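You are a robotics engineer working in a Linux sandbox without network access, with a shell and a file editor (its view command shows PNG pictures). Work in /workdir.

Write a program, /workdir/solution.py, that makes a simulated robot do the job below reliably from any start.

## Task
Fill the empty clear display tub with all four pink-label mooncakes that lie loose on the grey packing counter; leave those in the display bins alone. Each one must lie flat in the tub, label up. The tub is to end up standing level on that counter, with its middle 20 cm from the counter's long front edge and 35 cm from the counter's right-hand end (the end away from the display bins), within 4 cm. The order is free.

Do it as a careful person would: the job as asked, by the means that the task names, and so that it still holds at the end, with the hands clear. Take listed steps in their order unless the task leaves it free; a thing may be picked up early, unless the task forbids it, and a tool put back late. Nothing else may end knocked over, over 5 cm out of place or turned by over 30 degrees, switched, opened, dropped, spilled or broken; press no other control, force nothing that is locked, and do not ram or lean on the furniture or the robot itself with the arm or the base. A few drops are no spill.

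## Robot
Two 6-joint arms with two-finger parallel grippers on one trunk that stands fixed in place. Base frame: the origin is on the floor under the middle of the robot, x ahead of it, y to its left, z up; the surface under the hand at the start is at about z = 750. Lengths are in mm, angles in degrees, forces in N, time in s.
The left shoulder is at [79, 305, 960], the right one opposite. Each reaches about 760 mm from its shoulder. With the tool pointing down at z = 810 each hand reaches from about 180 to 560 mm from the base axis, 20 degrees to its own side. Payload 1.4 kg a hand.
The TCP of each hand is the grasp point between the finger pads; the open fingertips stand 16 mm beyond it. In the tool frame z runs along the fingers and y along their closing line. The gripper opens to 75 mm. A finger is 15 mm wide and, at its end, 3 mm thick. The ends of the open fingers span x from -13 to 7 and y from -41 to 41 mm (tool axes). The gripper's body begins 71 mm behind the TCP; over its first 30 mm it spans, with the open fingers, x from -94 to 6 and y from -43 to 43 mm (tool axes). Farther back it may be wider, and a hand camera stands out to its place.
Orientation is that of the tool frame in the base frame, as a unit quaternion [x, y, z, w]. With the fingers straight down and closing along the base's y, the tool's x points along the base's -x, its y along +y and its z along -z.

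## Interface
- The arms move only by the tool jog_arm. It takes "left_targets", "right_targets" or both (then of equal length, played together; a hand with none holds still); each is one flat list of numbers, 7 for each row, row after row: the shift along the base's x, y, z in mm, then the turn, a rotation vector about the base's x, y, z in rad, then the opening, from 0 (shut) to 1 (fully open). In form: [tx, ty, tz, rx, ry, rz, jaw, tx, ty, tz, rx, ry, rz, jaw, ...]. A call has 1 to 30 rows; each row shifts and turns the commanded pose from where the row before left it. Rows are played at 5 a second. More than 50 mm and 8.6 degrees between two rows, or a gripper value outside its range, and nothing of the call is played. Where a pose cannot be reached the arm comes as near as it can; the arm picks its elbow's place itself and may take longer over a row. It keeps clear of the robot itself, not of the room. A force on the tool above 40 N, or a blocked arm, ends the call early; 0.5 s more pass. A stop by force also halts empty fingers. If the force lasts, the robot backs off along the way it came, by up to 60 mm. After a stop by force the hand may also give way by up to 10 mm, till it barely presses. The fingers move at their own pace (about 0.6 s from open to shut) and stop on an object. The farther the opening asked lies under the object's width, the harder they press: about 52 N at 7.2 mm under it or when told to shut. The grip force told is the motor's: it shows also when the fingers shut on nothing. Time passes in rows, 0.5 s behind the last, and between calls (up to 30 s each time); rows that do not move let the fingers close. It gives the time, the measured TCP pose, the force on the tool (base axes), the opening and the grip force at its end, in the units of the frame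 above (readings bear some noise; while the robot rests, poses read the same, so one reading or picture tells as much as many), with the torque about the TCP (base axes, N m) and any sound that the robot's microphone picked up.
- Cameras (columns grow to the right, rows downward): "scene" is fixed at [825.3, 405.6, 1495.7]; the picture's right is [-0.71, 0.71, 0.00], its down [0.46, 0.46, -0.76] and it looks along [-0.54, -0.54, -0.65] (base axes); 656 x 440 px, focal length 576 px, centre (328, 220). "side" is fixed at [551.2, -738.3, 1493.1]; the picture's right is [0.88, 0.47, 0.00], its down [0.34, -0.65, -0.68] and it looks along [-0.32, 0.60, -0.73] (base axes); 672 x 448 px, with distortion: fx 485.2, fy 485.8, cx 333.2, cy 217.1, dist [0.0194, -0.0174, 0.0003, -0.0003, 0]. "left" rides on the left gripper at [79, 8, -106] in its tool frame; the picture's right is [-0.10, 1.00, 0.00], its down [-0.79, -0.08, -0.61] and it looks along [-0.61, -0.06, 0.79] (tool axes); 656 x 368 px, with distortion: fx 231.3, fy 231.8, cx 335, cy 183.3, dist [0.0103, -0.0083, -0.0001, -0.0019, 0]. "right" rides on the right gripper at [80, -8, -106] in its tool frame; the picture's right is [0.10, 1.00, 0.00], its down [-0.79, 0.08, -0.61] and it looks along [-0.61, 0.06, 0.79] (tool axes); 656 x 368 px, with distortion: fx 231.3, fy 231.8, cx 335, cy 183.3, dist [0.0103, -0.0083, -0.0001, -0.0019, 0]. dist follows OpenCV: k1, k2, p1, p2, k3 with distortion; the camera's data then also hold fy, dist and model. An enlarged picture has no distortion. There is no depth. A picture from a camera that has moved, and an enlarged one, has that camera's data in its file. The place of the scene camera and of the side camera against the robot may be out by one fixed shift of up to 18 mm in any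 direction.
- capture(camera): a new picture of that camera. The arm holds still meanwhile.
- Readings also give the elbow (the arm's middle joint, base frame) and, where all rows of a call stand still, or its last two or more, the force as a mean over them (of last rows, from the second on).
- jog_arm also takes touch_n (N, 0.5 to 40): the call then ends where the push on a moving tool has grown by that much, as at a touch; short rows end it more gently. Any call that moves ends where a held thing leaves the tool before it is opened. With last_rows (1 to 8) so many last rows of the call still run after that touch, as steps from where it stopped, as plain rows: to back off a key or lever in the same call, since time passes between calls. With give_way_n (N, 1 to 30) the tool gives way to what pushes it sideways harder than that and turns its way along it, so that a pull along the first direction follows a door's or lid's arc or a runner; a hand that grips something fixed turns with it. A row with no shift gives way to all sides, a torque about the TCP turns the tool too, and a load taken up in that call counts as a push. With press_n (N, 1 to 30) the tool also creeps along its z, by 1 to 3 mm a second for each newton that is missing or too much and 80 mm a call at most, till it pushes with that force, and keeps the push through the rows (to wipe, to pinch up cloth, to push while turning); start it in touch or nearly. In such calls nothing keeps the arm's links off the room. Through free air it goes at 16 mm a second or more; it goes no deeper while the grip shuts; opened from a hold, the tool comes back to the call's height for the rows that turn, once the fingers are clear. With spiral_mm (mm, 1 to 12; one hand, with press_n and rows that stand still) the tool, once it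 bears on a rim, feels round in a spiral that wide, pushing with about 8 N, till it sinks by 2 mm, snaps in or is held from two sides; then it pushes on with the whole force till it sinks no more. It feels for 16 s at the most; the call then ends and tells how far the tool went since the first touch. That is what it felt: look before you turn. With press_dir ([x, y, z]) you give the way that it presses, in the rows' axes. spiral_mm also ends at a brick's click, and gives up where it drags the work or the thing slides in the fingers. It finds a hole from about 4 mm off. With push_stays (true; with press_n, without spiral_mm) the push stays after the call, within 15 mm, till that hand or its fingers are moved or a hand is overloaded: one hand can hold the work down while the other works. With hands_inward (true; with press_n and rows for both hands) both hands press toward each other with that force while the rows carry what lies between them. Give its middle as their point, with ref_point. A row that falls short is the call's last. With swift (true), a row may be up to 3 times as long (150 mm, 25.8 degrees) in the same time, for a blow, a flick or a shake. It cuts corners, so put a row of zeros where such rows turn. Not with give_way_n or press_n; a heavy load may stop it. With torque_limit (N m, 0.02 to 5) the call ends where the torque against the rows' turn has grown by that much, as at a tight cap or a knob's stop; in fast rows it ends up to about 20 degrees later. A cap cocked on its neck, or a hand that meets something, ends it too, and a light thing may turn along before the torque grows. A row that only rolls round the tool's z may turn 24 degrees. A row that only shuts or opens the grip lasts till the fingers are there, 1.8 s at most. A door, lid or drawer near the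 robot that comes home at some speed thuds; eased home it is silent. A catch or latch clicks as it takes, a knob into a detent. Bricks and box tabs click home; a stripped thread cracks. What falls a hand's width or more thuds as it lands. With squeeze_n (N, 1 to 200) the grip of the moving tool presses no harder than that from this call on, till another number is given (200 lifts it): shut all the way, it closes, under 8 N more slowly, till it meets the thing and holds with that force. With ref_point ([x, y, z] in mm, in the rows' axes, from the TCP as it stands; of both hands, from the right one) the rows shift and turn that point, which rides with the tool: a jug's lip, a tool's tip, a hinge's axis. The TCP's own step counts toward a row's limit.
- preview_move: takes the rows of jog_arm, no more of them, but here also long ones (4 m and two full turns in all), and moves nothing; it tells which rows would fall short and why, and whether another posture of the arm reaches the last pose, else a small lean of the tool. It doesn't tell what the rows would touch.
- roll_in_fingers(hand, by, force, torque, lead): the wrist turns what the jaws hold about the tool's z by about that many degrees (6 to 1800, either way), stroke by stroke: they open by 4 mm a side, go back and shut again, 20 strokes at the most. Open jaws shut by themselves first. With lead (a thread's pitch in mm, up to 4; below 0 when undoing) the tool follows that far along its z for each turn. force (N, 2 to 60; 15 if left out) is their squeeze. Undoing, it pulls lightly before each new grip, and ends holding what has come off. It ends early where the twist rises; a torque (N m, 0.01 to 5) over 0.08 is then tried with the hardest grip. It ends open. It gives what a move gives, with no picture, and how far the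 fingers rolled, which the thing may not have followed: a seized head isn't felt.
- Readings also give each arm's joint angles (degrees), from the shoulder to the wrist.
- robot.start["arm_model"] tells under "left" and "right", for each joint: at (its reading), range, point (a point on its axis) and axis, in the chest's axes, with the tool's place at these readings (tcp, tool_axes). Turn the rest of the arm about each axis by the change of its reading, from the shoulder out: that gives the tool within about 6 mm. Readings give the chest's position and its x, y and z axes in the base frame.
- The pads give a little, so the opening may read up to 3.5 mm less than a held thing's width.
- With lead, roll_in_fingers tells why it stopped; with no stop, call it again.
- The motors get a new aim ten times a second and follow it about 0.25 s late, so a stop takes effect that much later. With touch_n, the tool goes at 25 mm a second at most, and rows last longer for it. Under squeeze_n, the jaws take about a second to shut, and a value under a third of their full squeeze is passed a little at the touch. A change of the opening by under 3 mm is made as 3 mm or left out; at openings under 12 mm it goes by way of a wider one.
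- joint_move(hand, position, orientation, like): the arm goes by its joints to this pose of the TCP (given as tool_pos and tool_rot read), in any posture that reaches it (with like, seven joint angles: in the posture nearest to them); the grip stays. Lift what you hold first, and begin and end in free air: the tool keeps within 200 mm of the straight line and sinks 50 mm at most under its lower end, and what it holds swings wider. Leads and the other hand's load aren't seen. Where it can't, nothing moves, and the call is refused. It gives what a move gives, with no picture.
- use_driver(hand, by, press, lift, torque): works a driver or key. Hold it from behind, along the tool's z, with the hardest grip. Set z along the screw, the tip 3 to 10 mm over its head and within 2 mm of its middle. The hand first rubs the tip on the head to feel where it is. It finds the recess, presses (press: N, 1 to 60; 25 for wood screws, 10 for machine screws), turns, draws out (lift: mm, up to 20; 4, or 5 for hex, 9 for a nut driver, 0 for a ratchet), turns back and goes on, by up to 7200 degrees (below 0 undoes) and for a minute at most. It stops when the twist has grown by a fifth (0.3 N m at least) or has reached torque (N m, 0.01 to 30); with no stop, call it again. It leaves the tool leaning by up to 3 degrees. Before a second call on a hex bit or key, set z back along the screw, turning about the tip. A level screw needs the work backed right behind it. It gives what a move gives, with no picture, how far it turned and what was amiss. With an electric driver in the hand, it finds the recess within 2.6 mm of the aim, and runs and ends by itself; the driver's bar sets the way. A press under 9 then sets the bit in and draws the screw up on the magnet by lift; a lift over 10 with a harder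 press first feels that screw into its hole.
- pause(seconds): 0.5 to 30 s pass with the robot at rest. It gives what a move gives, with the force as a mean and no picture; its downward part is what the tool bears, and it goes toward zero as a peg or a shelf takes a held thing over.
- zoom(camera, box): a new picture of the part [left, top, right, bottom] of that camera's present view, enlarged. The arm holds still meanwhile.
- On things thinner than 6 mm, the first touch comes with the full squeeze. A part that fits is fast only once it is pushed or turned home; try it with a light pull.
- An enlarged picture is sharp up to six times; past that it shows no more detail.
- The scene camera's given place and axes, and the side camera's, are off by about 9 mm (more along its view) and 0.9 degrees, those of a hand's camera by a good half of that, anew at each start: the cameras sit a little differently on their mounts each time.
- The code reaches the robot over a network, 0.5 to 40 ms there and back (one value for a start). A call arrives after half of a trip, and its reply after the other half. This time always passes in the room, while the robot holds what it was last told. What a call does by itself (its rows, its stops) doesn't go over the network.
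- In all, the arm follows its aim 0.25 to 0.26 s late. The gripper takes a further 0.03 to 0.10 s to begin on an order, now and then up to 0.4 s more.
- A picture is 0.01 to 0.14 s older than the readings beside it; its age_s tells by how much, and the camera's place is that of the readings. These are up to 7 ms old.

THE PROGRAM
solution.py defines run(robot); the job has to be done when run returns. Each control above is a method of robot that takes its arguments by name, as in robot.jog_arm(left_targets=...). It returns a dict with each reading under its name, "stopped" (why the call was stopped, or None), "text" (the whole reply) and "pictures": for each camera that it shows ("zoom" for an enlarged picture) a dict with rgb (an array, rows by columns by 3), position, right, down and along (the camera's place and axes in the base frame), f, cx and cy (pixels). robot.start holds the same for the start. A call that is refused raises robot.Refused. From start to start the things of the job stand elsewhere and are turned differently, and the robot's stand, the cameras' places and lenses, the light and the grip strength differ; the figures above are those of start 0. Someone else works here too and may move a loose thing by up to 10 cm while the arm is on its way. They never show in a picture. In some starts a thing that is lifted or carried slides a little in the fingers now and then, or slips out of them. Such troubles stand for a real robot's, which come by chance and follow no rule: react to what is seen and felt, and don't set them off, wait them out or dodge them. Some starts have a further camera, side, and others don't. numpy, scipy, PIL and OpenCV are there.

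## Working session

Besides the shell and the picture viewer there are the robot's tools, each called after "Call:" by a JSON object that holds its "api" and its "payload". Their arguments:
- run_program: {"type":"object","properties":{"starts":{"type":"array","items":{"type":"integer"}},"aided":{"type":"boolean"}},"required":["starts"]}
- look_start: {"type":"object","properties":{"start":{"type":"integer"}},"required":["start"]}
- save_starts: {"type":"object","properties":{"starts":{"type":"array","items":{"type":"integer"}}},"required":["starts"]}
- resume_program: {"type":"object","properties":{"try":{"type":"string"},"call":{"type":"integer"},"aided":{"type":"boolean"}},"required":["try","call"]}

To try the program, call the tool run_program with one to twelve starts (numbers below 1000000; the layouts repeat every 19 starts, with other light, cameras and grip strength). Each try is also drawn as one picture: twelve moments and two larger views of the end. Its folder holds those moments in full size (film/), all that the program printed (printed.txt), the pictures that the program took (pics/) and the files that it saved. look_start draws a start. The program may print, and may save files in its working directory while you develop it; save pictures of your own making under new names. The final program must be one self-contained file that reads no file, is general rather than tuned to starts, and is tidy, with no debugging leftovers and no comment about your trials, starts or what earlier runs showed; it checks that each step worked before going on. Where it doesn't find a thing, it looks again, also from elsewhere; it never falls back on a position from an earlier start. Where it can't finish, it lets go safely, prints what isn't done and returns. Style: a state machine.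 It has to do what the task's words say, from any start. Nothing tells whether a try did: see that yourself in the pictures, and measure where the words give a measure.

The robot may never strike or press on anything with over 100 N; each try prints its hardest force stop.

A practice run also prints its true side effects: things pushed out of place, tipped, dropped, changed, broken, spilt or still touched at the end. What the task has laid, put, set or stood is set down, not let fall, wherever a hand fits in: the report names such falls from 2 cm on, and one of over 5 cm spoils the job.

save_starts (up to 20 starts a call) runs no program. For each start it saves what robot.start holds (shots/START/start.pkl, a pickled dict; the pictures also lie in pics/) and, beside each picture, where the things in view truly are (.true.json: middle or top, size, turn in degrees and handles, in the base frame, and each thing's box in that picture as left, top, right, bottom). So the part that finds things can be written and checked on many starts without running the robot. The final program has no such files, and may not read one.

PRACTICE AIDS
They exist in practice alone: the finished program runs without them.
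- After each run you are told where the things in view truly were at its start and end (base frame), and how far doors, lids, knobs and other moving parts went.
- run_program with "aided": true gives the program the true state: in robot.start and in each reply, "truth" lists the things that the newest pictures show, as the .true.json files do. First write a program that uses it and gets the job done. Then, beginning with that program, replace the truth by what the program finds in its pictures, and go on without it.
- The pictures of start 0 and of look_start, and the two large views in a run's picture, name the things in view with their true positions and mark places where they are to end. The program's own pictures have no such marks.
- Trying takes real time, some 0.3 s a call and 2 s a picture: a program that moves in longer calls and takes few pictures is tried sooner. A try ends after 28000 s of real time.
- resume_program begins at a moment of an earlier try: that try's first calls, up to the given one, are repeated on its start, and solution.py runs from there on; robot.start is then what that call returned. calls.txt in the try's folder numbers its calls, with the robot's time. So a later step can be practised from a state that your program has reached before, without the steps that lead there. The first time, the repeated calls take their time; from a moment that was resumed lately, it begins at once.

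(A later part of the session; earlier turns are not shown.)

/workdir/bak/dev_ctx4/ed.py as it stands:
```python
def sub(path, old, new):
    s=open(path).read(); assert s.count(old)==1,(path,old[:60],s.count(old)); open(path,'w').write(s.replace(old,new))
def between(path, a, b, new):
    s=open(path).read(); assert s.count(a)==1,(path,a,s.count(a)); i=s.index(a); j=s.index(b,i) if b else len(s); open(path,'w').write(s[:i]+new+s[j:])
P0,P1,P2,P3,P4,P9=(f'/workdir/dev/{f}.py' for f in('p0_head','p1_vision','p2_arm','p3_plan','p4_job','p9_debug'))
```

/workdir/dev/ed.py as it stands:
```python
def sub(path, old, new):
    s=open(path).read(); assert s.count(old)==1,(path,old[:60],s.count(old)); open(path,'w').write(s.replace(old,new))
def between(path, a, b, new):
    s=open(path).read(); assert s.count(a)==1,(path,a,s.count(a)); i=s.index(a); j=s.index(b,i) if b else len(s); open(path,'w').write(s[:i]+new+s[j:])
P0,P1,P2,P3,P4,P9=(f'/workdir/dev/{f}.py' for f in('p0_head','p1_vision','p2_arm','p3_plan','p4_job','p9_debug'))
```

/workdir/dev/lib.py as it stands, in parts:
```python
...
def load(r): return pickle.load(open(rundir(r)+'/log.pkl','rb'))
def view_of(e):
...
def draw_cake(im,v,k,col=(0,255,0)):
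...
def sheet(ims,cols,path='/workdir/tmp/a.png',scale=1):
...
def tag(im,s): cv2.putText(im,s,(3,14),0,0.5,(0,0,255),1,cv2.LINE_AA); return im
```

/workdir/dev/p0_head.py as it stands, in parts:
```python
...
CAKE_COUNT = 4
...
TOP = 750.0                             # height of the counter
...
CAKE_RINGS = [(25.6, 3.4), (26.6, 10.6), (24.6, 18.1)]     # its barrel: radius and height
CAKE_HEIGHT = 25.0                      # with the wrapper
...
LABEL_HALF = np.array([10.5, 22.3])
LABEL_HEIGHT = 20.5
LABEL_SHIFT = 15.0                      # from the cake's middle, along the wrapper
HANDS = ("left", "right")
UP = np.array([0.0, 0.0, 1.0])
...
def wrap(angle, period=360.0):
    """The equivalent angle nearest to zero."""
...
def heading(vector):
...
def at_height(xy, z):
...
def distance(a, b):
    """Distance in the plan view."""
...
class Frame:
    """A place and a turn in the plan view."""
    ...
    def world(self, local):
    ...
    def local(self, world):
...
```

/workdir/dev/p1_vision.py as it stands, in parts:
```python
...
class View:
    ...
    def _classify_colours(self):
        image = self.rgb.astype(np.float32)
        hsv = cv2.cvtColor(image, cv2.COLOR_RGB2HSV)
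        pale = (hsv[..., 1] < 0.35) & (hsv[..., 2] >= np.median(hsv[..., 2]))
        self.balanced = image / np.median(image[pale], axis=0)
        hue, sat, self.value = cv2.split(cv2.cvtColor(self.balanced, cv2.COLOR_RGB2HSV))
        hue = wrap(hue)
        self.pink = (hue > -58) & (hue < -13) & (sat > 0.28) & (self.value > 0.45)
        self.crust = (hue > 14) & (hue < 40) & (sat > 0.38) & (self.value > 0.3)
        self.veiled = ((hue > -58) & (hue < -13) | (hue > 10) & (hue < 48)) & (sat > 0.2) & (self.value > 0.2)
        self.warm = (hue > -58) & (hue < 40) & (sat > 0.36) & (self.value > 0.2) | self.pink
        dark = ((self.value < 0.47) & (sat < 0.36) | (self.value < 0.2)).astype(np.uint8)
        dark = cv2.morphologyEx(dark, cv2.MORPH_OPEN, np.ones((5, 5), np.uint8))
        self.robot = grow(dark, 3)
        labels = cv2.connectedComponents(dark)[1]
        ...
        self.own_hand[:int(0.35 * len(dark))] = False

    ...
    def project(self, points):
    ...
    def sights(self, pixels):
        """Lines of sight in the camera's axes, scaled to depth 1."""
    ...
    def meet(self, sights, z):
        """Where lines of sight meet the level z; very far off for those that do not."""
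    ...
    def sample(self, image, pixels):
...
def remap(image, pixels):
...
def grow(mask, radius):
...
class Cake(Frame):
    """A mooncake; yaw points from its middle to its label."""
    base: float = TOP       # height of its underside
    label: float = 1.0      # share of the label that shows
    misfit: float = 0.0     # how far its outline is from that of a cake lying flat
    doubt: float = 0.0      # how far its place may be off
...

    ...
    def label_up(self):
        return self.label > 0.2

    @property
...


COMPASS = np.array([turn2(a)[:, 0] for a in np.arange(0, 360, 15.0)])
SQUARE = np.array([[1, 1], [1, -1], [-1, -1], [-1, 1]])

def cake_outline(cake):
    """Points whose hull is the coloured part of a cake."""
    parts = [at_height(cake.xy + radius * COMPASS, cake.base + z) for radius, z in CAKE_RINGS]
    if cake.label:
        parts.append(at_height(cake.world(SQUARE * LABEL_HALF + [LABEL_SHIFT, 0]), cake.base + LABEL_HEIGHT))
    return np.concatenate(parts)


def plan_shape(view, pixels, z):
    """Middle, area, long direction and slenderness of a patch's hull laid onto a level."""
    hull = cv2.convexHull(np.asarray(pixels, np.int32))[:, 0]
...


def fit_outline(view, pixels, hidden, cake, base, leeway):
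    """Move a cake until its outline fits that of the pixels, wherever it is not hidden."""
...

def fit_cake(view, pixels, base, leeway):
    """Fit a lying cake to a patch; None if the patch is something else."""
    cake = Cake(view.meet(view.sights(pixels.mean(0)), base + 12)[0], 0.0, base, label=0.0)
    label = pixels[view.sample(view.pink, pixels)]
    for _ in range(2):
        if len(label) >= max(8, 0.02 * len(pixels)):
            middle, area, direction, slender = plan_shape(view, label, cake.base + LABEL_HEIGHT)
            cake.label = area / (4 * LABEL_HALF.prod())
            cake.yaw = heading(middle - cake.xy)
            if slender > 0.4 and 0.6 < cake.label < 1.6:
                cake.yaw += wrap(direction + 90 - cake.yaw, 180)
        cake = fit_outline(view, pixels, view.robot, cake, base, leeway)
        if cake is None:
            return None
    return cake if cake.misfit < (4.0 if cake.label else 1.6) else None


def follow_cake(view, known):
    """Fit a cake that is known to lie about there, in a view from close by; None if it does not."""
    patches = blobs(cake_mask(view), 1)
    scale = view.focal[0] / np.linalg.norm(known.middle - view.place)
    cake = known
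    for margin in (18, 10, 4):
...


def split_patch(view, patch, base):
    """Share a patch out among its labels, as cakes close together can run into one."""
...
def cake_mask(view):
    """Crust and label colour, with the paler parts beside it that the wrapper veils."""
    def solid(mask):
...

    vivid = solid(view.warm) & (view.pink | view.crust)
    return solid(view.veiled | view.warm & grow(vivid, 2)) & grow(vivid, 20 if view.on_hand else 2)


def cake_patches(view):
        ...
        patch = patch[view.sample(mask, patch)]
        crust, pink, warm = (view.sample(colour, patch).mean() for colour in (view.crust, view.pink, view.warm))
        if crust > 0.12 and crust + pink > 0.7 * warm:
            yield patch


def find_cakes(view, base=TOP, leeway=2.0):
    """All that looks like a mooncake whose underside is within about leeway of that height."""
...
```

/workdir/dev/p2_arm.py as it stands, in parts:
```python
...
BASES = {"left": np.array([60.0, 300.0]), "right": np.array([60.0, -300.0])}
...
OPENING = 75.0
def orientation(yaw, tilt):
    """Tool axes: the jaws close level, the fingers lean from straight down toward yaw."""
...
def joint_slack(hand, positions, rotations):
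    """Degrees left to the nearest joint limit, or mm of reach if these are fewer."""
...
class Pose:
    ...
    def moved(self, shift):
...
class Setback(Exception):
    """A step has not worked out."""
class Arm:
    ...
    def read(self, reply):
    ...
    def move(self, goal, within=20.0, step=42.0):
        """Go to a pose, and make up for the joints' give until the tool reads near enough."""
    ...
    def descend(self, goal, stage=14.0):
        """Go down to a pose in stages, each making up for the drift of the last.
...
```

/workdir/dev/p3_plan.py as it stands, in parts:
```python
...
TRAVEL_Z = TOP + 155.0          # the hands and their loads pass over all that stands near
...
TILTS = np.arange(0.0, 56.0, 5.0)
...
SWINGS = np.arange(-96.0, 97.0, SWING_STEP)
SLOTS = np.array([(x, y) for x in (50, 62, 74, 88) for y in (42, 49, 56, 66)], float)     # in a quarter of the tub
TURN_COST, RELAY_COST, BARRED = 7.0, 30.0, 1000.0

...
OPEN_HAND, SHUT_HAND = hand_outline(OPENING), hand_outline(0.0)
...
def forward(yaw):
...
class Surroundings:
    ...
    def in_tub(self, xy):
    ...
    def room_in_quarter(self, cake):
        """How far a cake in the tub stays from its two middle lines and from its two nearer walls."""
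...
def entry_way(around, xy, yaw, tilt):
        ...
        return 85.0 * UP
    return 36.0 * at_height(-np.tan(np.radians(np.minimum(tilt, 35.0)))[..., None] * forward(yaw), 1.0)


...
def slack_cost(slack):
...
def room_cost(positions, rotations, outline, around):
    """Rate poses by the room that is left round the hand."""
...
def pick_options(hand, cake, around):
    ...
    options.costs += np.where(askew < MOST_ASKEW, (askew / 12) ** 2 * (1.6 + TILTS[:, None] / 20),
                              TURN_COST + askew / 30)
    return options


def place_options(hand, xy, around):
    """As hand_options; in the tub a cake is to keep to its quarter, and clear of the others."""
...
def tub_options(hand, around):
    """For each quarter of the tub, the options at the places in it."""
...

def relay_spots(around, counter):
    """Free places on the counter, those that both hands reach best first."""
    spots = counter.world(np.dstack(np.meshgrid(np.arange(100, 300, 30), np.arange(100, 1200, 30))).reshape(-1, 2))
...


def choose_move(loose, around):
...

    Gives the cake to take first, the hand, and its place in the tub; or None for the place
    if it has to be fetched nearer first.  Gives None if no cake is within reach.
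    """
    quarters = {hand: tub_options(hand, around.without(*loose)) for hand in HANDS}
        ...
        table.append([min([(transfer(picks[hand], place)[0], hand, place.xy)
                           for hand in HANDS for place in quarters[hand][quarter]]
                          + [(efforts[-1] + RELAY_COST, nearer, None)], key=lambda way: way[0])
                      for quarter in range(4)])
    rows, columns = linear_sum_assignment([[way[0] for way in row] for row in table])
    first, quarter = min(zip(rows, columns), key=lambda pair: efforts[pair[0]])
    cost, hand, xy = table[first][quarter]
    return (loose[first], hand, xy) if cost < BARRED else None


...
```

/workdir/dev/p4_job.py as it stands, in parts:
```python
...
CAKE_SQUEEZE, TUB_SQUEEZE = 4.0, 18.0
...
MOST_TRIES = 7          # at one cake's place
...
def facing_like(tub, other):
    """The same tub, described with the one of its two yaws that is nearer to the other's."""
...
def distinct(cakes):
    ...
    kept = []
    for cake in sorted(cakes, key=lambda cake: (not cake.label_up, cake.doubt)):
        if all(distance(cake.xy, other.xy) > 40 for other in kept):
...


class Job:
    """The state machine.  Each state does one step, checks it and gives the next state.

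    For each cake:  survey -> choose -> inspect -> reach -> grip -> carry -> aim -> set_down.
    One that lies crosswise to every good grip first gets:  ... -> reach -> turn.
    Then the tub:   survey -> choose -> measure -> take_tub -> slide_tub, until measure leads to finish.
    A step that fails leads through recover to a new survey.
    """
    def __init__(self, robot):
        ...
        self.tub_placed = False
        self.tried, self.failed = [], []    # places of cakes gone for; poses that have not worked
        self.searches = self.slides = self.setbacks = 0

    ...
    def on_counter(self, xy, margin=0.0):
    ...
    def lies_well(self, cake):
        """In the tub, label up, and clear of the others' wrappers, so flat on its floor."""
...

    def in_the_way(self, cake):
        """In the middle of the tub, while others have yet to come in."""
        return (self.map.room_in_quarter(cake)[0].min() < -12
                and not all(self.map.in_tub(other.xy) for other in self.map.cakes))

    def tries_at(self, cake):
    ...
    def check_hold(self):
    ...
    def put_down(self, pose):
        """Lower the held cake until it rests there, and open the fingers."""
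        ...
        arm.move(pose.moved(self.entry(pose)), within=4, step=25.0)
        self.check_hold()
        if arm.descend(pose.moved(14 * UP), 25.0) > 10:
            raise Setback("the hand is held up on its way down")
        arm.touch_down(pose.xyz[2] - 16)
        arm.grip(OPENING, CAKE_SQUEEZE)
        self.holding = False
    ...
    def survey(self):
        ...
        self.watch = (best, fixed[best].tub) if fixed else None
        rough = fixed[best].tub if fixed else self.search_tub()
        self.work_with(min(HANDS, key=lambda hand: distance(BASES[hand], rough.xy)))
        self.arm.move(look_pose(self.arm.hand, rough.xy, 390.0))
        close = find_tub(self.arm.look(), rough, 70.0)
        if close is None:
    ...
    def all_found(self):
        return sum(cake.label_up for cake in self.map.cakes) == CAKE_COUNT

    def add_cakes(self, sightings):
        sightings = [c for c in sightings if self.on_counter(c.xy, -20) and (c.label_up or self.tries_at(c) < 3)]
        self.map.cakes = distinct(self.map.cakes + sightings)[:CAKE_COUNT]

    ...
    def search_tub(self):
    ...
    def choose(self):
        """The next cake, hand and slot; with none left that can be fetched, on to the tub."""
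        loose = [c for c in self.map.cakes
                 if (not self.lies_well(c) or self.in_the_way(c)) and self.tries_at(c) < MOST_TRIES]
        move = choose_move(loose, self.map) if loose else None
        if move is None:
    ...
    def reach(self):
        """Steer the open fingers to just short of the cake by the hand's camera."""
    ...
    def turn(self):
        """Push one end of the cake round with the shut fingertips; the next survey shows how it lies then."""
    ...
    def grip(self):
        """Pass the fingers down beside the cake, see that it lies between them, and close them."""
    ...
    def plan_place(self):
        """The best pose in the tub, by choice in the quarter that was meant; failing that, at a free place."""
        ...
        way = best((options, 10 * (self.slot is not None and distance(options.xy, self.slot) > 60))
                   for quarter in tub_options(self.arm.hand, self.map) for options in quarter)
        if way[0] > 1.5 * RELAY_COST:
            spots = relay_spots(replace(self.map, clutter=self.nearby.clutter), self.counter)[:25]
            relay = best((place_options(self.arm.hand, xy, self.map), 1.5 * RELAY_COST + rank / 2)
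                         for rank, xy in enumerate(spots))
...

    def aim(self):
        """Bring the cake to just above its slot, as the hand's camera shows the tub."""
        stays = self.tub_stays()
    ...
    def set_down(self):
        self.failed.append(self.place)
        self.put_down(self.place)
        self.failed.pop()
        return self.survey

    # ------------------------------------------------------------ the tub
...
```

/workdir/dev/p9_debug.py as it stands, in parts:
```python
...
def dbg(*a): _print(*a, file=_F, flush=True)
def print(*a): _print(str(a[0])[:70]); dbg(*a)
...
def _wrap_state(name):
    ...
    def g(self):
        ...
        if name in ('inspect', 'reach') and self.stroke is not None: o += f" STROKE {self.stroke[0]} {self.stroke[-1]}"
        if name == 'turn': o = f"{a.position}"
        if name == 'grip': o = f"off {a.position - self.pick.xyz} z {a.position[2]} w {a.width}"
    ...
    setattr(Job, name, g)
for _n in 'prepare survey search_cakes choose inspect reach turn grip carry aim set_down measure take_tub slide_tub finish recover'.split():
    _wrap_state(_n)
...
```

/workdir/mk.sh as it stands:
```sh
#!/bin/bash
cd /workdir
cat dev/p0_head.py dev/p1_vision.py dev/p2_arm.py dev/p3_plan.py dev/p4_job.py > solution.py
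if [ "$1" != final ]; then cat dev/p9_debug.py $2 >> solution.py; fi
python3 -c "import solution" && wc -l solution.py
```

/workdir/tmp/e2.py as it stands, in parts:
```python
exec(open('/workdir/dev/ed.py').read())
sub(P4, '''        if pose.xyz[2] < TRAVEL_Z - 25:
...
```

```bash
cd /workdir && python3 dev/t_reg.py base21 21 && cat > tmp/e3.py <<'EOF'
exec(open('/workdir/dev/ed.py').read())
sub(P1, '''        hue, sat, self.value = cv2.split(cv2.cvtColor(self.balanced, cv2.COLOR_RGB2HSV))
        hue = wrap(hue)
''', '''        hue, sat, self.value = cv2.split(cv2.cvtColor(self.balanced, cv2.COLOR_RGB2HSV))
        hue, self.saturation = wrap(hue), sat
''')
sub(P1, '''        self.veiled = (''', '''        self.underside = (hue > 1) & (hue < 20) & (sat > 0.24) & (sat < 0.7) & (self.value > 0.35)
        self.veiled = (''')
sub(P1, '''    vivid = solid(view.warm) & (view.pink | view.crust)
    return solid(view.veiled | view.warm & grow(vivid, 2)) & grow(vivid, 20 if view.on_hand else 2)
''', '''    underside = solid(view.underside)
    vivid = solid(view.warm) & (view.pink | view.crust) | underside
    veiled = view.veiled | view.warm & grow(vivid, 2) | view.underside & grow(underside, 3)
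    return solid(veiled) & grow(vivid, 20 if view.on_hand else 2)
''')
sub(P1, '''        crust, pink, warm = (view.sample(colour, patch).mean() for colour in (view.crust, view.pink, view.warm))
        if crust > 0.12 and crust + pink > 0.7 * warm:
''', '''        crust, pink, warm = (view.sample(colour, patch).mean()
                             for colour in (view.crust | view.underside, view.pink, view.warm))
        if crust > 0.12 and crust + pink > 0.7 * warm:
''')
sub(P1, '''    label = pixels[view.sample(view.pink, pixels)]
    for _ in range(2):
        if len(label) >= max(8, 0.02 * len(pixels)):
''', '''    label = pixels[view.sample(view.pink, pixels)]
    overturned = view.sample(view.underside, pixels).sum() > max(0.25 * len(pixels), 3 * len(label))
    for _ in range(2):
        if len(label) >= max(8, 0.02 * len(pixels)) and not overturned:
''')
sub(P1, '''    return cake if cake.misfit < (4.0 if cake.label else 1.6) else None
''', '''    if overturned:
        cake.yaw = seam_direction(view, cake)
    return cake if cake.misfit < (4.0 if cake.label else 2.2 if overturned else 1.6) else None
''')
sub(P1, '''def fit_cake(view''', '''def seam_direction(view, cake):
    """The direction of the wrapper's pale seam, which runs along it over the underside."""
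    yaws = np.arange(0.0, 180.0, 4.0)
    grid = np.dstack(np.meshgrid(np.arange(-18, 19, 1.5), np.arange(-13, 14, 1.0)))
    stripes = []
    for yaw in yaws:
        points = at_height(Frame(cake.xy, yaw).world(grid), cake.base + CAKE_HEIGHT - 3)
        stripes.append(np.median(remap(view.saturation, view.project(points)), axis=1).std())
    return float(yaws[np.argmax(stripes)])


def fit_cake(view''')
EOF
python3 tmp/e3.py; python3 dev/t_reg.py new 18 20; python3 dev/t_reg.py new21 21
```

```text
fixed up 879 false 0 misfit [0.58, 1.75, 3.52] err [19.1 35.2] yaw [ 3.2  7.1 29.3 56.4]
fixed down 72 false 0 misfit [1.8, 2.04, 2.13] err [14.  17.9] yaw [53.8 56.2 57.5 78.4]
hand up 1367 false 20 misfit [0.61, 1.83, 3.4] err [15.7 33.3] yaw [ 3.2  6.5 15.1 45.2]
hand down 102 false 87 misfit [1.79, 2.78, 3.54] err [28.3 48.2] yaw [71.1 77.7 84.1 87.1]
fixed up 1036 false 0 misfit [0.5, 1.21, 2.25] err [16.1 37.6] yaw [ 2.   3.4  5.3 18.4]
fixed down 0 false 1 misfit [0.0, 0.0, 0.0] err [0. 0.] yaw [0. 0. 0. 0.]
hand up 1097 false 45 misfit [0.51, 1.07, 2.88] err [13.5 34.6] yaw [ 2.5  4.6  8.3 30. ]
hand down 25 false 86 misfit [0.81, 1.56, 1.83] err [15.8 35.2] yaw [45.1 55.5 73.1 87.7]
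fixed up 788 false 0 misfit [0.56, 1.72, 3.7] err [19.4 33.9] yaw [ 2.7  5.5 15.2 34.7]
fixed down 311 false 2 misfit [1.08, 1.48, 1.88] err [17.4 38.8] yaw [ 1.1  3.  12.5 84.8]
hand up 1304 false 21 misfit [0.59, 1.48, 3.29] err [15.2 32.9] yaw [ 3.   5.8 12.  33.9]
hand down 678 false 155 misfit [1.36, 2.01, 2.22] err [14.5 35.8] yaw [ 3.2  7.4 30.2 66.3]
```

```bash
cd /workdir && cat > dev/v_reg.py <<'EOF'
exec(open('/workdir/dev/lib.py').read())
R=pickle.load(open(f'/workdir/tmp/{sys.argv[1]}.pkl','rb')); sel=eval('lambda r:'+sys.argv[2])
S=[r for r in R if sel(r)]; print(len(S)); S=S[::max(1,len(S)//24)][:24]; ims=[]; cache={}
for r in S:
    if r['run'] not in cache: cache={r['run']:{e['n']:e for e in pickle.load(open(f"/workdir/runs/{r['run']}/log.pkl",'rb')) if e['kind']=='cap'}}
    v=view_of(cache[r['run']][r['n']]); k=Cake(r['xy'],r['yaw'],751.,label=r['label']); im=v.rgb.copy(); draw_cake(im,v,k)
    a=v.project(at_height(k.world([[-42,0],[-30,0],[30,0],[42,0]]),772)); 
    for i in(0,2): cv2.line(im,tuple(np.rint(a[i]).astype(int)),tuple(np.rint(a[i+1]).astype(int)),(0,0,255),1)
    im=cv2.getRectSubPix(im,(130,100),tuple(map(float,np.clip(v.project(k.middle),0,v.size-1)))); im=cv2.resize(im,None,fx=1.6,fy=1.6,interpolation=cv2.INTER_CUBIC)
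    ims.append(tag(im,f"{r['run'][9:]} {r['n']} {r['state'][:3]} m{r['misfit']:.1f} {r['dyaw']:.0f}"))
sheet(ims,6)
EOF
python3 dev/v_reg.py new "r['cam'] in HANDS and not r['up'] and r['err']>=60 and 170<r['xy'][0]<1000 and -720<r['xy'][1]<950"
```

```text
86
```

View /workdir/tmp/a.png

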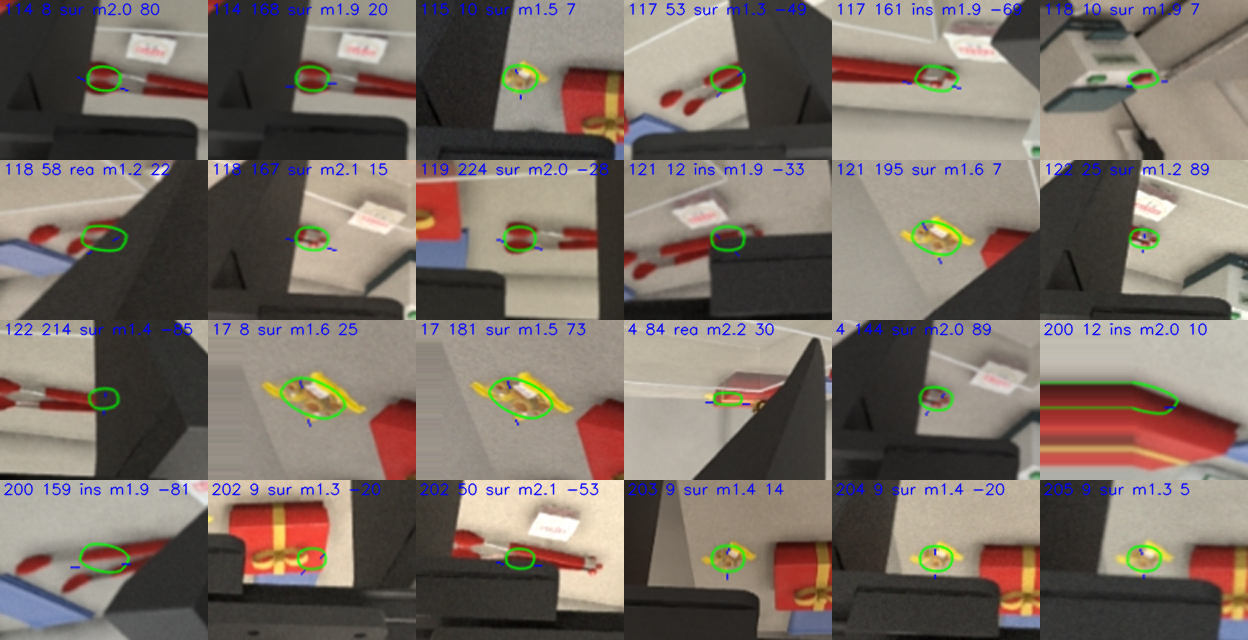

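```bash
cd /workdir && grep -hE "\] (inspect|reach) " runs/01[78]_*/dbg.txt runs/02[02]_*/dbg.txt | grep -oE " l[0-9.]+ " | sort | uniq -c | head -8; cat > tmp/e4.py <<'EOF'
exec(open('/workdir/dev/ed.py').read())
sub(P1, "self.underside = (hue > 1) & (hue < 20)", "self.underside = (hue > 5) & (hue < 20)")
between(P1, "def fit_cake(view", "def follow_cake", '''def fit_cake(view, pixels, base, leeway):
    """Fit a lying cake to a patch; None if the patch shows neither a cake's label nor its underside."""
    cake = Cake(view.meet(view.sights(pixels.mean(0)), base + 12)[0], 0.0, base, label=0.0)
    pink = view.sample(view.pink, pixels)
    if view.sample(view.underside, pixels).mean() > max(0.3, 3 * pink.mean()):
        cake = fit_outline(view, pixels[~pink], view.robot, cake, base, leeway)
        return replace(cake, yaw=seam_direction(view, cake)) if cake and cake.misfit < 2.5 else None
    if pink.sum() < max(8, 0.02 * len(pixels)):
        return None
    for _ in range(2):
        middle, area, direction, slender = plan_shape(view, pixels[pink], cake.base + LABEL_HEIGHT)
        cake.label = area / (4 * LABEL_HALF.prod())
        cake.yaw = heading(middle - cake.xy)
        if slender > 0.4 and 0.6 < cake.label < 1.6:
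            cake.yaw += wrap(direction + 90 - cake.yaw, 180)
        cake = fit_outline(view, pixels, view.robot, cake, base, leeway)
        if cake is None:
            return None
    return cake if cake.misfit < 4.0 and cake.label > 0.2 else None


''')
sub(P1, "        return self.label > 0.2\n", "        return self.label > 0\n")
between(P1, "def cake_outline(cake)", "def plan_shape", '''def cake_outline(cake):
    """Points whose hull is the coloured part of a cake."""
    barrel = np.concatenate([at_height(cake.xy + radius * COMPASS, z) for radius, z in CAKE_RINGS])
    if not cake.label_up:
        return barrel * [1, 1, -1] + (cake.base + CAKE_HEIGHT - 1) * UP
    label = at_height(cake.world(SQUARE * LABEL_HALF + [LABEL_SHIFT, 0]), LABEL_HEIGHT)
    return np.r_[barrel, label] + cake.base * UP


''')
EOF
python3 tmp/e4.py; python3 dev/t_reg.py new 18 20; python3 dev/t_reg.py new21 21; python3 dev/v_reg.py new21 "r['cam'] in HANDS and not r['up'] and r['state'] in('inspect','reach') and r['err']<40 and (r['misfit']>1.6 or abs(r['dyaw'])>20)"
```

```text
      1  l0.71 
      1  l0.78 
      1  l0.81 
      1  l0.86 
      1  l0.90 
      2  l0.91 
      2  l0.92 
      2  l0.93 
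fixed up 1036 false 0 misfit [0.5, 1.21, 2.25] err [16.1 37.6] yaw [ 2.   3.4  5.3 18.4]
fixed down 0 false 0 misfit [0.0, 0.0, 0.0] err [0. 0.] yaw [0. 0. 0. 0.]
hand up 1097 false 47 misfit [0.51, 1.07, 2.88] err [13.5 34.6] yaw [ 2.5  4.6  8.3 30. ]
hand down 0 false 17 misfit [0.0, 0.0, 0.0] err [0. 0.] yaw [0. 0. 0. 0.]
fixed up 788 false 0 misfit [0.56, 1.72, 3.7] err [19.4 33.9] yaw [ 2.7  5.5 15.2 34.9]
fixed down 321 false 0 misfit [1.13, 1.84, 2.48] err [14.9 35.1] yaw [ 1.7  3.6 31.  59.2]
hand up 1309 false 24 misfit [0.6, 1.52, 3.32] err [15.2 32.9] yaw [ 3.   5.9 12.4 35.1]
hand down 658 false 2 misfit [1.39, 2.05, 2.33] err [11.4 31.2] yaw [ 3.2  6.4 12.8 60.9]
101
```

View /workdir/tmp/a.png

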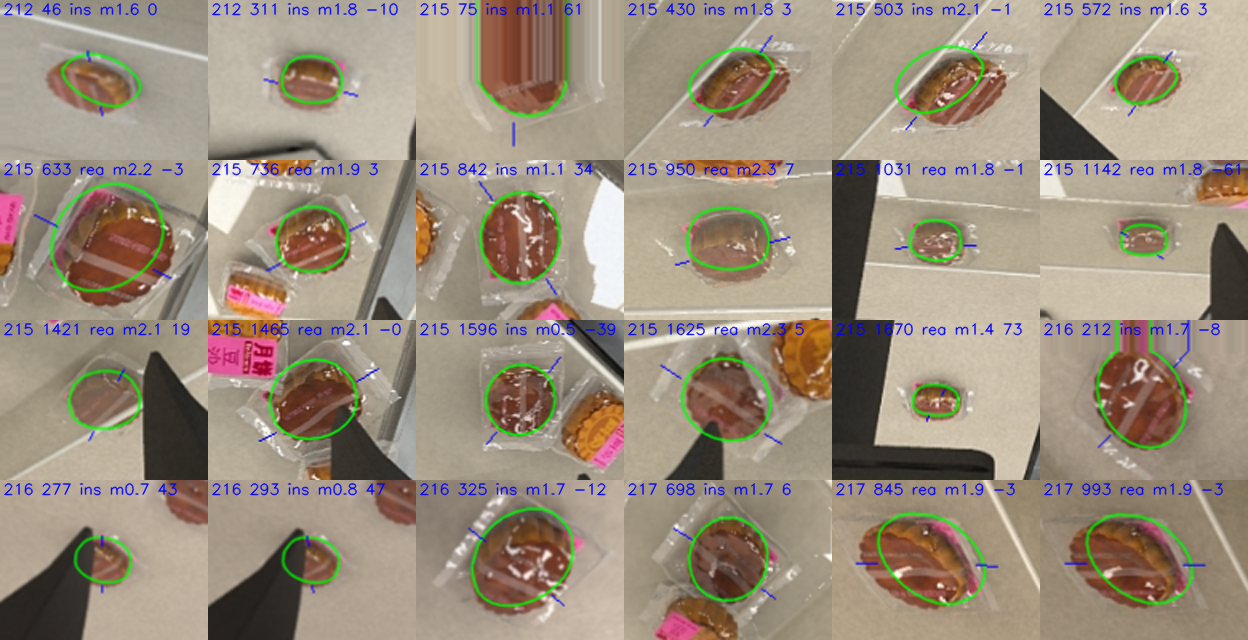

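```bash
cd /workdir && cat > dev/s_under2.py <<'EOF'
exec(open('/workdir/dev/v_flip.py').read().split("if __name__")[0])
import warnings; warnings.simplefilter('ignore')
R=pickle.load(open('/workdir/tmp/new21.pkl','rb')); S=[]; seen=set(); cache={}
for r in R:
    if r['up'] or r['err']>45 or r['true'][2] not in(762,766): continue
    key=(r['run'],tuple(np.rint(np.array(r['true'])/10)),r['cam'],r['state'],tuple(np.rint(r['xy']/6)))
    if key in seen: continue
    seen.add(key)
    if r['run'] not in cache: cache={r['run']:{e['n']:e for e in pickle.load(open(f"/workdir/runs/{r['run']}/log.pkl",'rb')) if e['kind']=='cap'}}
    v=view_of(cache[r['run']][r['n']]); base=r['true'][2]-12
    ps=[p for q in cake_patches(v) for p in split_patch(v,q,base)]
    p=min(ps,key=lambda p:np.linalg.norm(p.mean(0)-v.project(at_height(r['xy'],765))))
    if v.focal[0]/np.linalg.norm(at_height(r['xy'],765)-v.place)<0.42: continue
    S.append((r,v,p,base))
print(len(S))
o0=cake_outline
for rings in ([(25.6,20.6),(26.6,13.4),(24.6,5.9)],[(26.5,22),(25,3)],[(26.5,23),(25,1)],[(26,22),(26,2)],[(26.5,21),(24,1)],[(27,22),(26,0)]):
    cake_outline=lambda c: np.concatenate([at_height(c.xy+r*COMPASS,c.base+z) for r,z in rings])
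    K=[(fit_outline(v,p[~v.sample(v.pink,p)],v.robot,Cake(r['xy'],0.,b,label=0.),b,3.),r,v,b) for r,v,p,b in S]; K=[k for k in K if k[0]]
    print(rings,np.percentile([k[0].misfit for k in K],[25,50,90]).round(2).tolist(),'base',np.median([k[0].base-k[3] for k in K]).round(1))
yaws=np.arange(0.,180.,4.)
for L,W,z,clip,f in((18,13,22,9,'std'),(18,13,22,1.0,'std'),(18,13,22,.9,'std'),(20,10,22,.9,'std'),(21,10,22,.9,'dip'),(21,10,22,9,'dip'),(18,13,22,.9,'dip'),(18,13,22,1.0,'dip')):
    grid=np.dstack(np.meshgrid(np.arange(-L,L+1,1.5),np.arange(-W,W+1,1.))); E=[]
    for k,r,v,b in K:
        st=[]
        for yaw in yaws:
            px=v.project(at_height(Frame(k.xy,yaw).world(grid),k.base+z)); s=remap(v.saturation,px); val=remap(v.value,px)
            s=np.where(val>clip,np.median(s),s); m=np.median(s,axis=1); st.append(m.std() if f=='std' else np.median(m)-m.min())
        E.append(abs(wrap(yaws[np.argmax(st)]-(r['yaw']-r['dyaw']),180)))
    print(L,W,z,clip,f,np.percentile(E,[50,75,90]),np.mean(np.array(E)>15).round(2))
EOF
python3 dev/s_under2.py
```

```text
178
[(25.6, 20.6), (26.6, 13.4), (24.6, 5.9)] [1.08, 1.42, 2.02] base 0.5
[(26.5, 22), (25, 3)] [1.14, 1.54, 2.18] base -0.5
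[(26.5, 23), (25, 1)] [1.25, 1.72, 2.31] base -0.9
[(26, 22), (26, 2)] [1.15, 1.59, 2.18] base -0.6
[(26.5, 21), (24, 1)] [1.15, 1.61, 2.27] base -0.3
[(27, 22), (26, 0)] [1.29, 1.76, 2.28] base -1.1
18 13 22 9 std [3.2 5.4 8.8] 0.06
18 13 22 1.0 std [3.1 4.6 8.6] 0.04
18 13 22 0.9 std [3.1 4.9 8.6] 0.04
20 10 22 0.9 std [3.2 4.6 7.2] 0.04
21 10 22 0.9 dip [ 3.2  6.9 11.7] 0.08
21 10 22 9 dip [ 3.3  7.2 20.2] 0.13
18 13 22 0.9 dip [ 3.7  7.1 12.8] 0.08
18 13 22 1.0 dip [ 3.6  7.2 12.8] 0.07
```

```bash
cd /workdir && cat > dev/v_mask.py <<'EOF'
exec(open('/workdir/dev/lib.py').read())
ims=[]
for a in sys.argv[1:]:
    run,st,n=a.split(':'); e=[e for e in load(run+':'+st) if e['n']==int(n)][0]; v=view_of(e)
    ks=[k for k in find_cakes(v,TOP+1,3.) if not k.label_up]
    if not ks: print(a,'none'); continue
    k=min(ks,key=lambda k:np.linalg.norm(k.middle-v.place)); c=tuple(map(float,v.project(k.middle)))
    im=v.rgb.copy(); draw_cake(im,v,k); m=np.zeros_like(im); m[cake_mask(v)]=(255,255,255); m[cake_mask(v)&v.underside]=(160,60,30); m[v.pink]=(255,0,255); m[v.robot]=(0,0,120)
    for i in(im,m): ims.append(tag(cv2.resize(cv2.getRectSubPix(i,(130,100),c),None,fx=1.6,fy=1.6,interpolation=cv2.INTER_NEAREST),f'{a} {k.misfit:.1f}'))
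sheet(ims,6)
EOF
python3 dev/v_mask.py 21:212:46 21:212:311 21:215:430 21:215:633 21:215:950 21:216:325 21:217:845 21:217:698 21:215:1465
```

```text
(no output)
```

View /workdir/tmp/a.png

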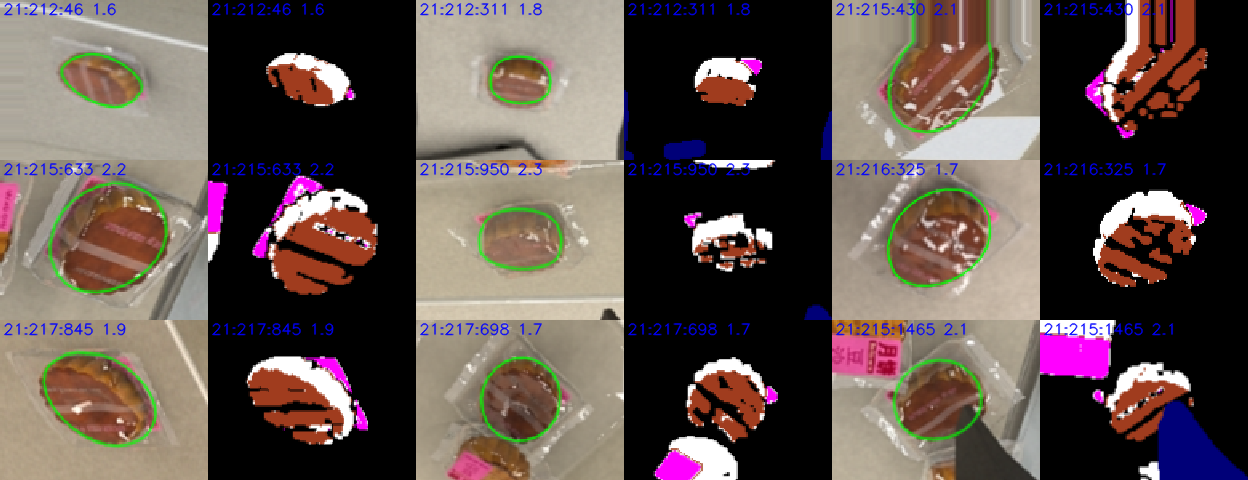

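```bash
cd /workdir && cat > tmp/e5.py <<'EOF'
exec(open('/workdir/dev/ed.py').read())
sub(P1, '''        cake = fit_outline(view, pixels[~pink], view.robot, cake, base, leeway)
        return replace(cake, yaw=seam_direction(view, cake)) if cake and cake.misfit < 2.5 else None
''', '''        barrel = pixels[~view.sample(grow(view.pink, 2), pixels)]
        cake = fit_outline(view, barrel, view.robot, cake, base, leeway) if len(barrel) > 50 else None
        return replace(cake, yaw=seam_direction(view, cake)) if cake and cake.misfit < 2.2 else None
''')
between(P1, "    yaws = np.arange(0.0, 180.0, 4.0)\n", "def fit_cake", '''    grid = np.dstack(np.meshgrid(np.arange(-20, 21, 1.5), np.arange(-10, 11, 1.0)))

    def stripes(yaw):
        pixels = view.project(at_height(Frame(cake.xy, yaw).world(grid), cake.base + CAKE_HEIGHT - 3))
        saturation, glare = remap(view.saturation, pixels), remap(view.value, pixels) > 0.95
        return np.median(np.where(glare, np.median(saturation), saturation), axis=1).std()

    return max(np.arange(0.0, 180.0, 4.0), key=stripes)


''')
EOF
python3 tmp/e5.py; python3 dev/t_reg.py new 18 20; python3 dev/t_reg.py new21 21; python3 - <<'EOF'
import pickle,numpy as np
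R=pickle.load(open('/workdir/tmp/new.pkl','rb'))
print([(r['state'][:3],r['xy'].round().tolist(),round(r['misfit'],1),round(r['doubt'],1)) for r in R if not r['up'] and 170<r['xy'][0]<1000 and -720<r['xy'][1]<950])
R=pickle.load(open('/workdir/tmp/new21.pkl','rb'))
for c in(('left','right'),('scene','side')): print(np.percentile([r['doubt'] for r in R if not r['up'] and r['cam'] in c and r['state']=='survey'],[10,50,90,99]))
EOF
```

```text
fixed up 1036 false 0 misfit [0.5, 1.21, 2.25] err [16.1 37.6] yaw [ 2.   3.4  5.3 18.4]
fixed down 0 false 0 misfit [0.0, 0.0, 0.0] err [0. 0.] yaw [0. 0. 0. 0.]
hand up 1097 false 47 misfit [0.51, 1.07, 2.88] err [13.5 34.6] yaw [ 2.5  4.6  8.3 30. ]
hand down 0 false 13 misfit [0.0, 0.0, 0.0] err [0. 0.] yaw [0. 0. 0. 0.]
fixed up 788 false 0 misfit [0.56, 1.72, 3.7] err [19.4 33.9] yaw [ 2.7  5.5 15.2 34.9]
fixed down 315 false 0 misfit [0.65, 1.06, 1.91] err [16.6 36.2] yaw [ 1.4  3.   4.1 84.8]
hand up 1309 false 24 misfit [0.6, 1.52, 3.32] err [15.2 32.9] yaw [ 3.   5.9 12.4 35.1]
hand down 660 false 1 misfit [0.52, 1.19, 2.03] err [12.7 30.6] yaw [ 3.2  5.   7.6 12.8]
[('ins', [774.0, -541.0], 1.4, np.float64(38.8)), ('ins', [969.0, -568.0], 1.0, np.float64(33.0)), ('ins', [873.0, -588.0], 0.9, np.float64(44.2)), ('rea', [899.0, -594.0], 1.6, np.float64(37.2)), ('rea', [841.0, -471.0], 1.7, np.float64(38.9)), ('rea', [620.0, -456.0], 0.4, np.float64(33.8)), ('ins', [844.0, -620.0], 1.5, np.float64(41.9)), ('ins', [838.0, -597.0], 1.3, np.float64(37.8)), ('ins', [841.0, -596.0], 1.6, np.float64(42.7)), ('sur', [861.0, -453.0], 1.0, np.float64(23.8)), ('ins', [969.0, -583.0], 0.6, np.float64(39.4)), ('rea', [949.0, -643.0], 0.6, np.float64(41.4)), ('rea', [850.0, -472.0], 1.7, np.float64(39.7))]
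[ 2.03915222  3.45623601  6.96467411 11.91255709]
[ 3.71258758  4.91506369  7.90680027 37.78592825]
```

```bash
cd /workdir && cat > tmp/e6.py <<'EOF'
exec(open('/workdir/dev/ed.py').read())
sub(P1, '''        cake = fit_outline(view, barrel, view.robot, cake, base, leeway) if len(barrel) > 50 else None
        return replace(cake, yaw=seam_direction(view, cake)) if cake and cake.misfit < 2.2 else None
''', '''        cake = fit_outline(view, barrel, view.robot, cake, base, leeway) if len(barrel) > 50 else None
        if cake is None or cake.misfit > 2.2 or cake.doubt > 15:
            return None
        return replace(cake, yaw=seam_direction(view, cake))
''')
sub(P1, '''    label: float = 1.0      # share of the label that shows
''', '''    label: float = 1.0      # share of the label that shows; 0 if the cake lies label down
''')
sub(P3, '''TURN_COST, RELAY_COST''', '''OVERTURN = 105.0                # a held cake that is tipped this far falls onto its other face
LEAST_OVERTURN_TILT = 45.0      # of the grip; from a steeper one the hand cannot lean back far enough
TURN_COST, RELAY_COST''')
sub(P3, '''                              TURN_COST + askew / 30)
    return options
''', '''                              TURN_COST + askew / 30)
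    if not cake.label_up:
        options.costs[TILTS < LEAST_OVERTURN_TILT] += RELAY_COST / 2
    return options
''')
sub(P3, '''def relay_spots(around, counter):
''', '''def plan_overturn(hand, pick, spots, around):
    """Where to let go of a cake that has been tipped past its end, just over one of the spots: cost and pose."""
    tilt = pick.tilt - OVERTURN
    height = TOP + 12 - np.min(OPEN_HAND @ orientation(0.0, tilt)[2])
    places = np.repeat(spots, len(SWINGS), axis=0)
    yaws = np.concatenate([heading(xy - BASES[hand]) + SWINGS for xy in spots])
    positions, rotations = at_height(places - 15 * forward(yaws), height), orientation(yaws, tilt)
    costs = (slack_cost(joint_slack(hand, positions, rotations)) + room_cost(positions, rotations, OPEN_HAND, around)
             + np.linalg.norm(places - pick.xyz[:2], axis=1) / 60)
    best = costs.argmin()
    return costs[best], Pose(positions[best], yaws[best], tilt)


def relay_spots(around, counter):
''')
sub(P3, '''    if it has to be fetched nearer first.  Gives None if no cake is within reach.
''', '''    if it has to be fetched nearer or turned over first.  Gives None if no cake is within reach.
''')
sub(P3, '''                           for hand in HANDS for place in quarters[hand][quarter]]
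''', '''                           for hand in HANDS for place in quarters[hand][quarter] if cake.label_up]
''')
sub(P3, '''    first, quarter = min(zip(rows, columns), key=lambda pair: efforts[pair[0]])
    cost, hand, xy = table[first][quarter]
    return (loose[first], hand, xy) if cost < BARRED else None
''', '''    moves = [(efforts[row] - RELAY_COST * around.in_tub(loose[row].xy), loose[row], *table[row][quarter][1:])
             for row, quarter in zip(rows, columns) if table[row][quarter][0] < BARRED]
    return min(moves, key=lambda move: move[0])[1:] if moves else None
''')
sub(P3, "np.minimum(tilt, 35.0)", "np.clip(tilt, -35.0, 35.0)")

sub(P4, '''    One that lies crosswise to every good grip first gets:  ... -> reach -> turn.
''', '''    One that lies crosswise to every good grip first gets:  ... -> reach -> turn.
    One that has fallen and lies label down first gets:     ... -> carry -> overturn.
''')
sub(P4, '''        self.tried, self.failed = [], []    # places of cakes gone for; poses that have not worked
''', '''        self.laid = []                      # where cakes have been set down, in the tub's frame
        self.tried, self.failed = [], []    # places of cakes gone for; poses that have not worked
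''')
sub(P4, '''    def in_the_way(self, cake):
        """In the middle of the tub, while others have yet to come in."""
        return (self.map.room_in_quarter(cake)[0].min() < -12
                and not all(self.map.in_tub(other.xy) for other in self.map.cakes))
''', '''    def may_stay(self, cake):
        """It lies well, was set down and has not fallen there, and leaves room for those yet to come."""
        return (self.lies_well(cake)
                and any(distance(self.map.tub.local(cake.xy), place) < 35 for place in self.laid)
                and (self.map.room_in_quarter(cake)[0].min() > -12
                     or all(self.map.in_tub(other.xy) for other in self.map.cakes)))
''')
sub(P4, '''        loose = [c for c in self.map.cakes
                 if (not self.lies_well(c) or self.in_the_way(c)) and self.tries_at(c) < MOST_TRIES]
''', '''        loose = [c for c in self.map.cakes if not self.may_stay(c) and self.tries_at(c) < MOST_TRIES]
''')
sub(P4, '''        rough = fixed[best].tub if fixed else self.search_tub()
''', '''        rough = fixed[best].tub if fixed else self.search_tub()
        if self.map is not None:
            rough = facing_like(rough, self.map.tub)
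''')
sub(P4, '''        return sum(cake.label_up for cake in self.map.cakes) == CAKE_COUNT
''', '''        return len(self.map.cakes) == CAKE_COUNT
''')
sub(P4, '''        sightings = [c for c in sightings if self.on_counter(c.xy, -20) and (c.label_up or self.tries_at(c) < 3)]
''', '''        sightings = [cake for cake in sightings if self.on_counter(cake.xy, -20)]
''')
sub(P4, "key=lambda cake: (not cake.label_up, cake.doubt)", "key=lambda cake: cake.doubt")
sub(P4, '''                   for quarter in tub_options(self.arm.hand, self.map) for options in quarter)
        if way[0] > 1.5 * RELAY_COST:
            spots = relay_spots(replace(self.map, clutter=self.nearby.clutter), self.counter)[:25]
''', '''                   for quarter in tub_options(self.arm.hand, self.map) for options in quarter if self.cake.label_up)
        if way[0] > 1.5 * RELAY_COST:
            spots = relay_spots(replace(self.map, clutter=self.nearby.clutter), self.counter)[:25]
''')
sub(P4, '''        self.check_hold()
        self.plan_place()
''', '''        self.check_hold()
        if not self.cake.label_up and self.pick.tilt >= LEAST_OVERTURN_TILT:
            return self.overturn
        self.plan_place()
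''')
sub(P4, '''    def aim(self):
''', '''    def overturn(self):
        """Tip the cake past its end, just above a free place, and let it fall over; the next survey shows how."""
        arm, around = self.arm, replace(self.map, clutter=self.nearby.clutter)
        spots = relay_spots(around, self.counter)
        cost, pose = plan_overturn(arm.hand, self.pick, spots, around) if len(spots) else (BARRED, None)
        if cost >= BARRED:
            raise Setback("there is no room to turn the cake over")
        arm.move(replace(pose, xyz=at_height(pose.xyz, TRAVEL_Z), tilt=0.0), step=35.0)
        arm.move(pose.moved(45 * UP), within=8, step=25.0)
        self.check_hold()
        arm.descend(pose, 20.0)
        arm.grip(OPENING, CAKE_SQUEEZE)
        self.holding = False
        arm.move(pose.moved(60 * UP), step=25.0)
        arm.move(replace(pose, xyz=at_height(pose.xyz, TRAVEL_Z), tilt=0.0), step=35.0)
        return self.survey

    def aim(self):
''')
sub(P4, '''        self.put_down(self.place)
        self.failed.pop()
''', '''        self.put_down(self.place)
        self.failed.pop()
        self.laid.append(self.map.tub.local(self.slot))
''')
sub(P9, "grip carry aim set_down", "grip carry overturn aim set_down")
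sub(P9, '''        if name == 'turn': o''', '''        if name == 'overturn': o = f"{a.pose}"
        if name == 'turn': o''')
EOF
python3 tmp/e6.py; cat > dev/x_flip.py <<'EOF'

import sys as _sys
_FL = dict(left=3)
Cake.label_up = property(lambda s: s.label > 0 and not (_FL['left'] > 0 and (_sys._getframe(1).f_code.co_name in ('pick_options', 'carry') or _sys._getframe(2).f_code.co_name in ('choose_move',) and _sys._getframe(1).f_code.co_name == '<listcomp>' or _sys._getframe(1).f_code.co_name == 'choose_move')))
_ov0 = Job.overturn
def _ov1(self):
    dbg('   OVERTURN label', self.cake.label, 'pick', self.pick.yaw, self.pick.tilt); r = _ov0(self); _FL['left'] -= 1; return r
_ov1.__name__ = 'overturn'; Job.overturn = _ov1
EOF
./mk.sh dev dev/x_flip.py; python3 --version
```

```text
1708 solution.py
Python 3.13.15
```

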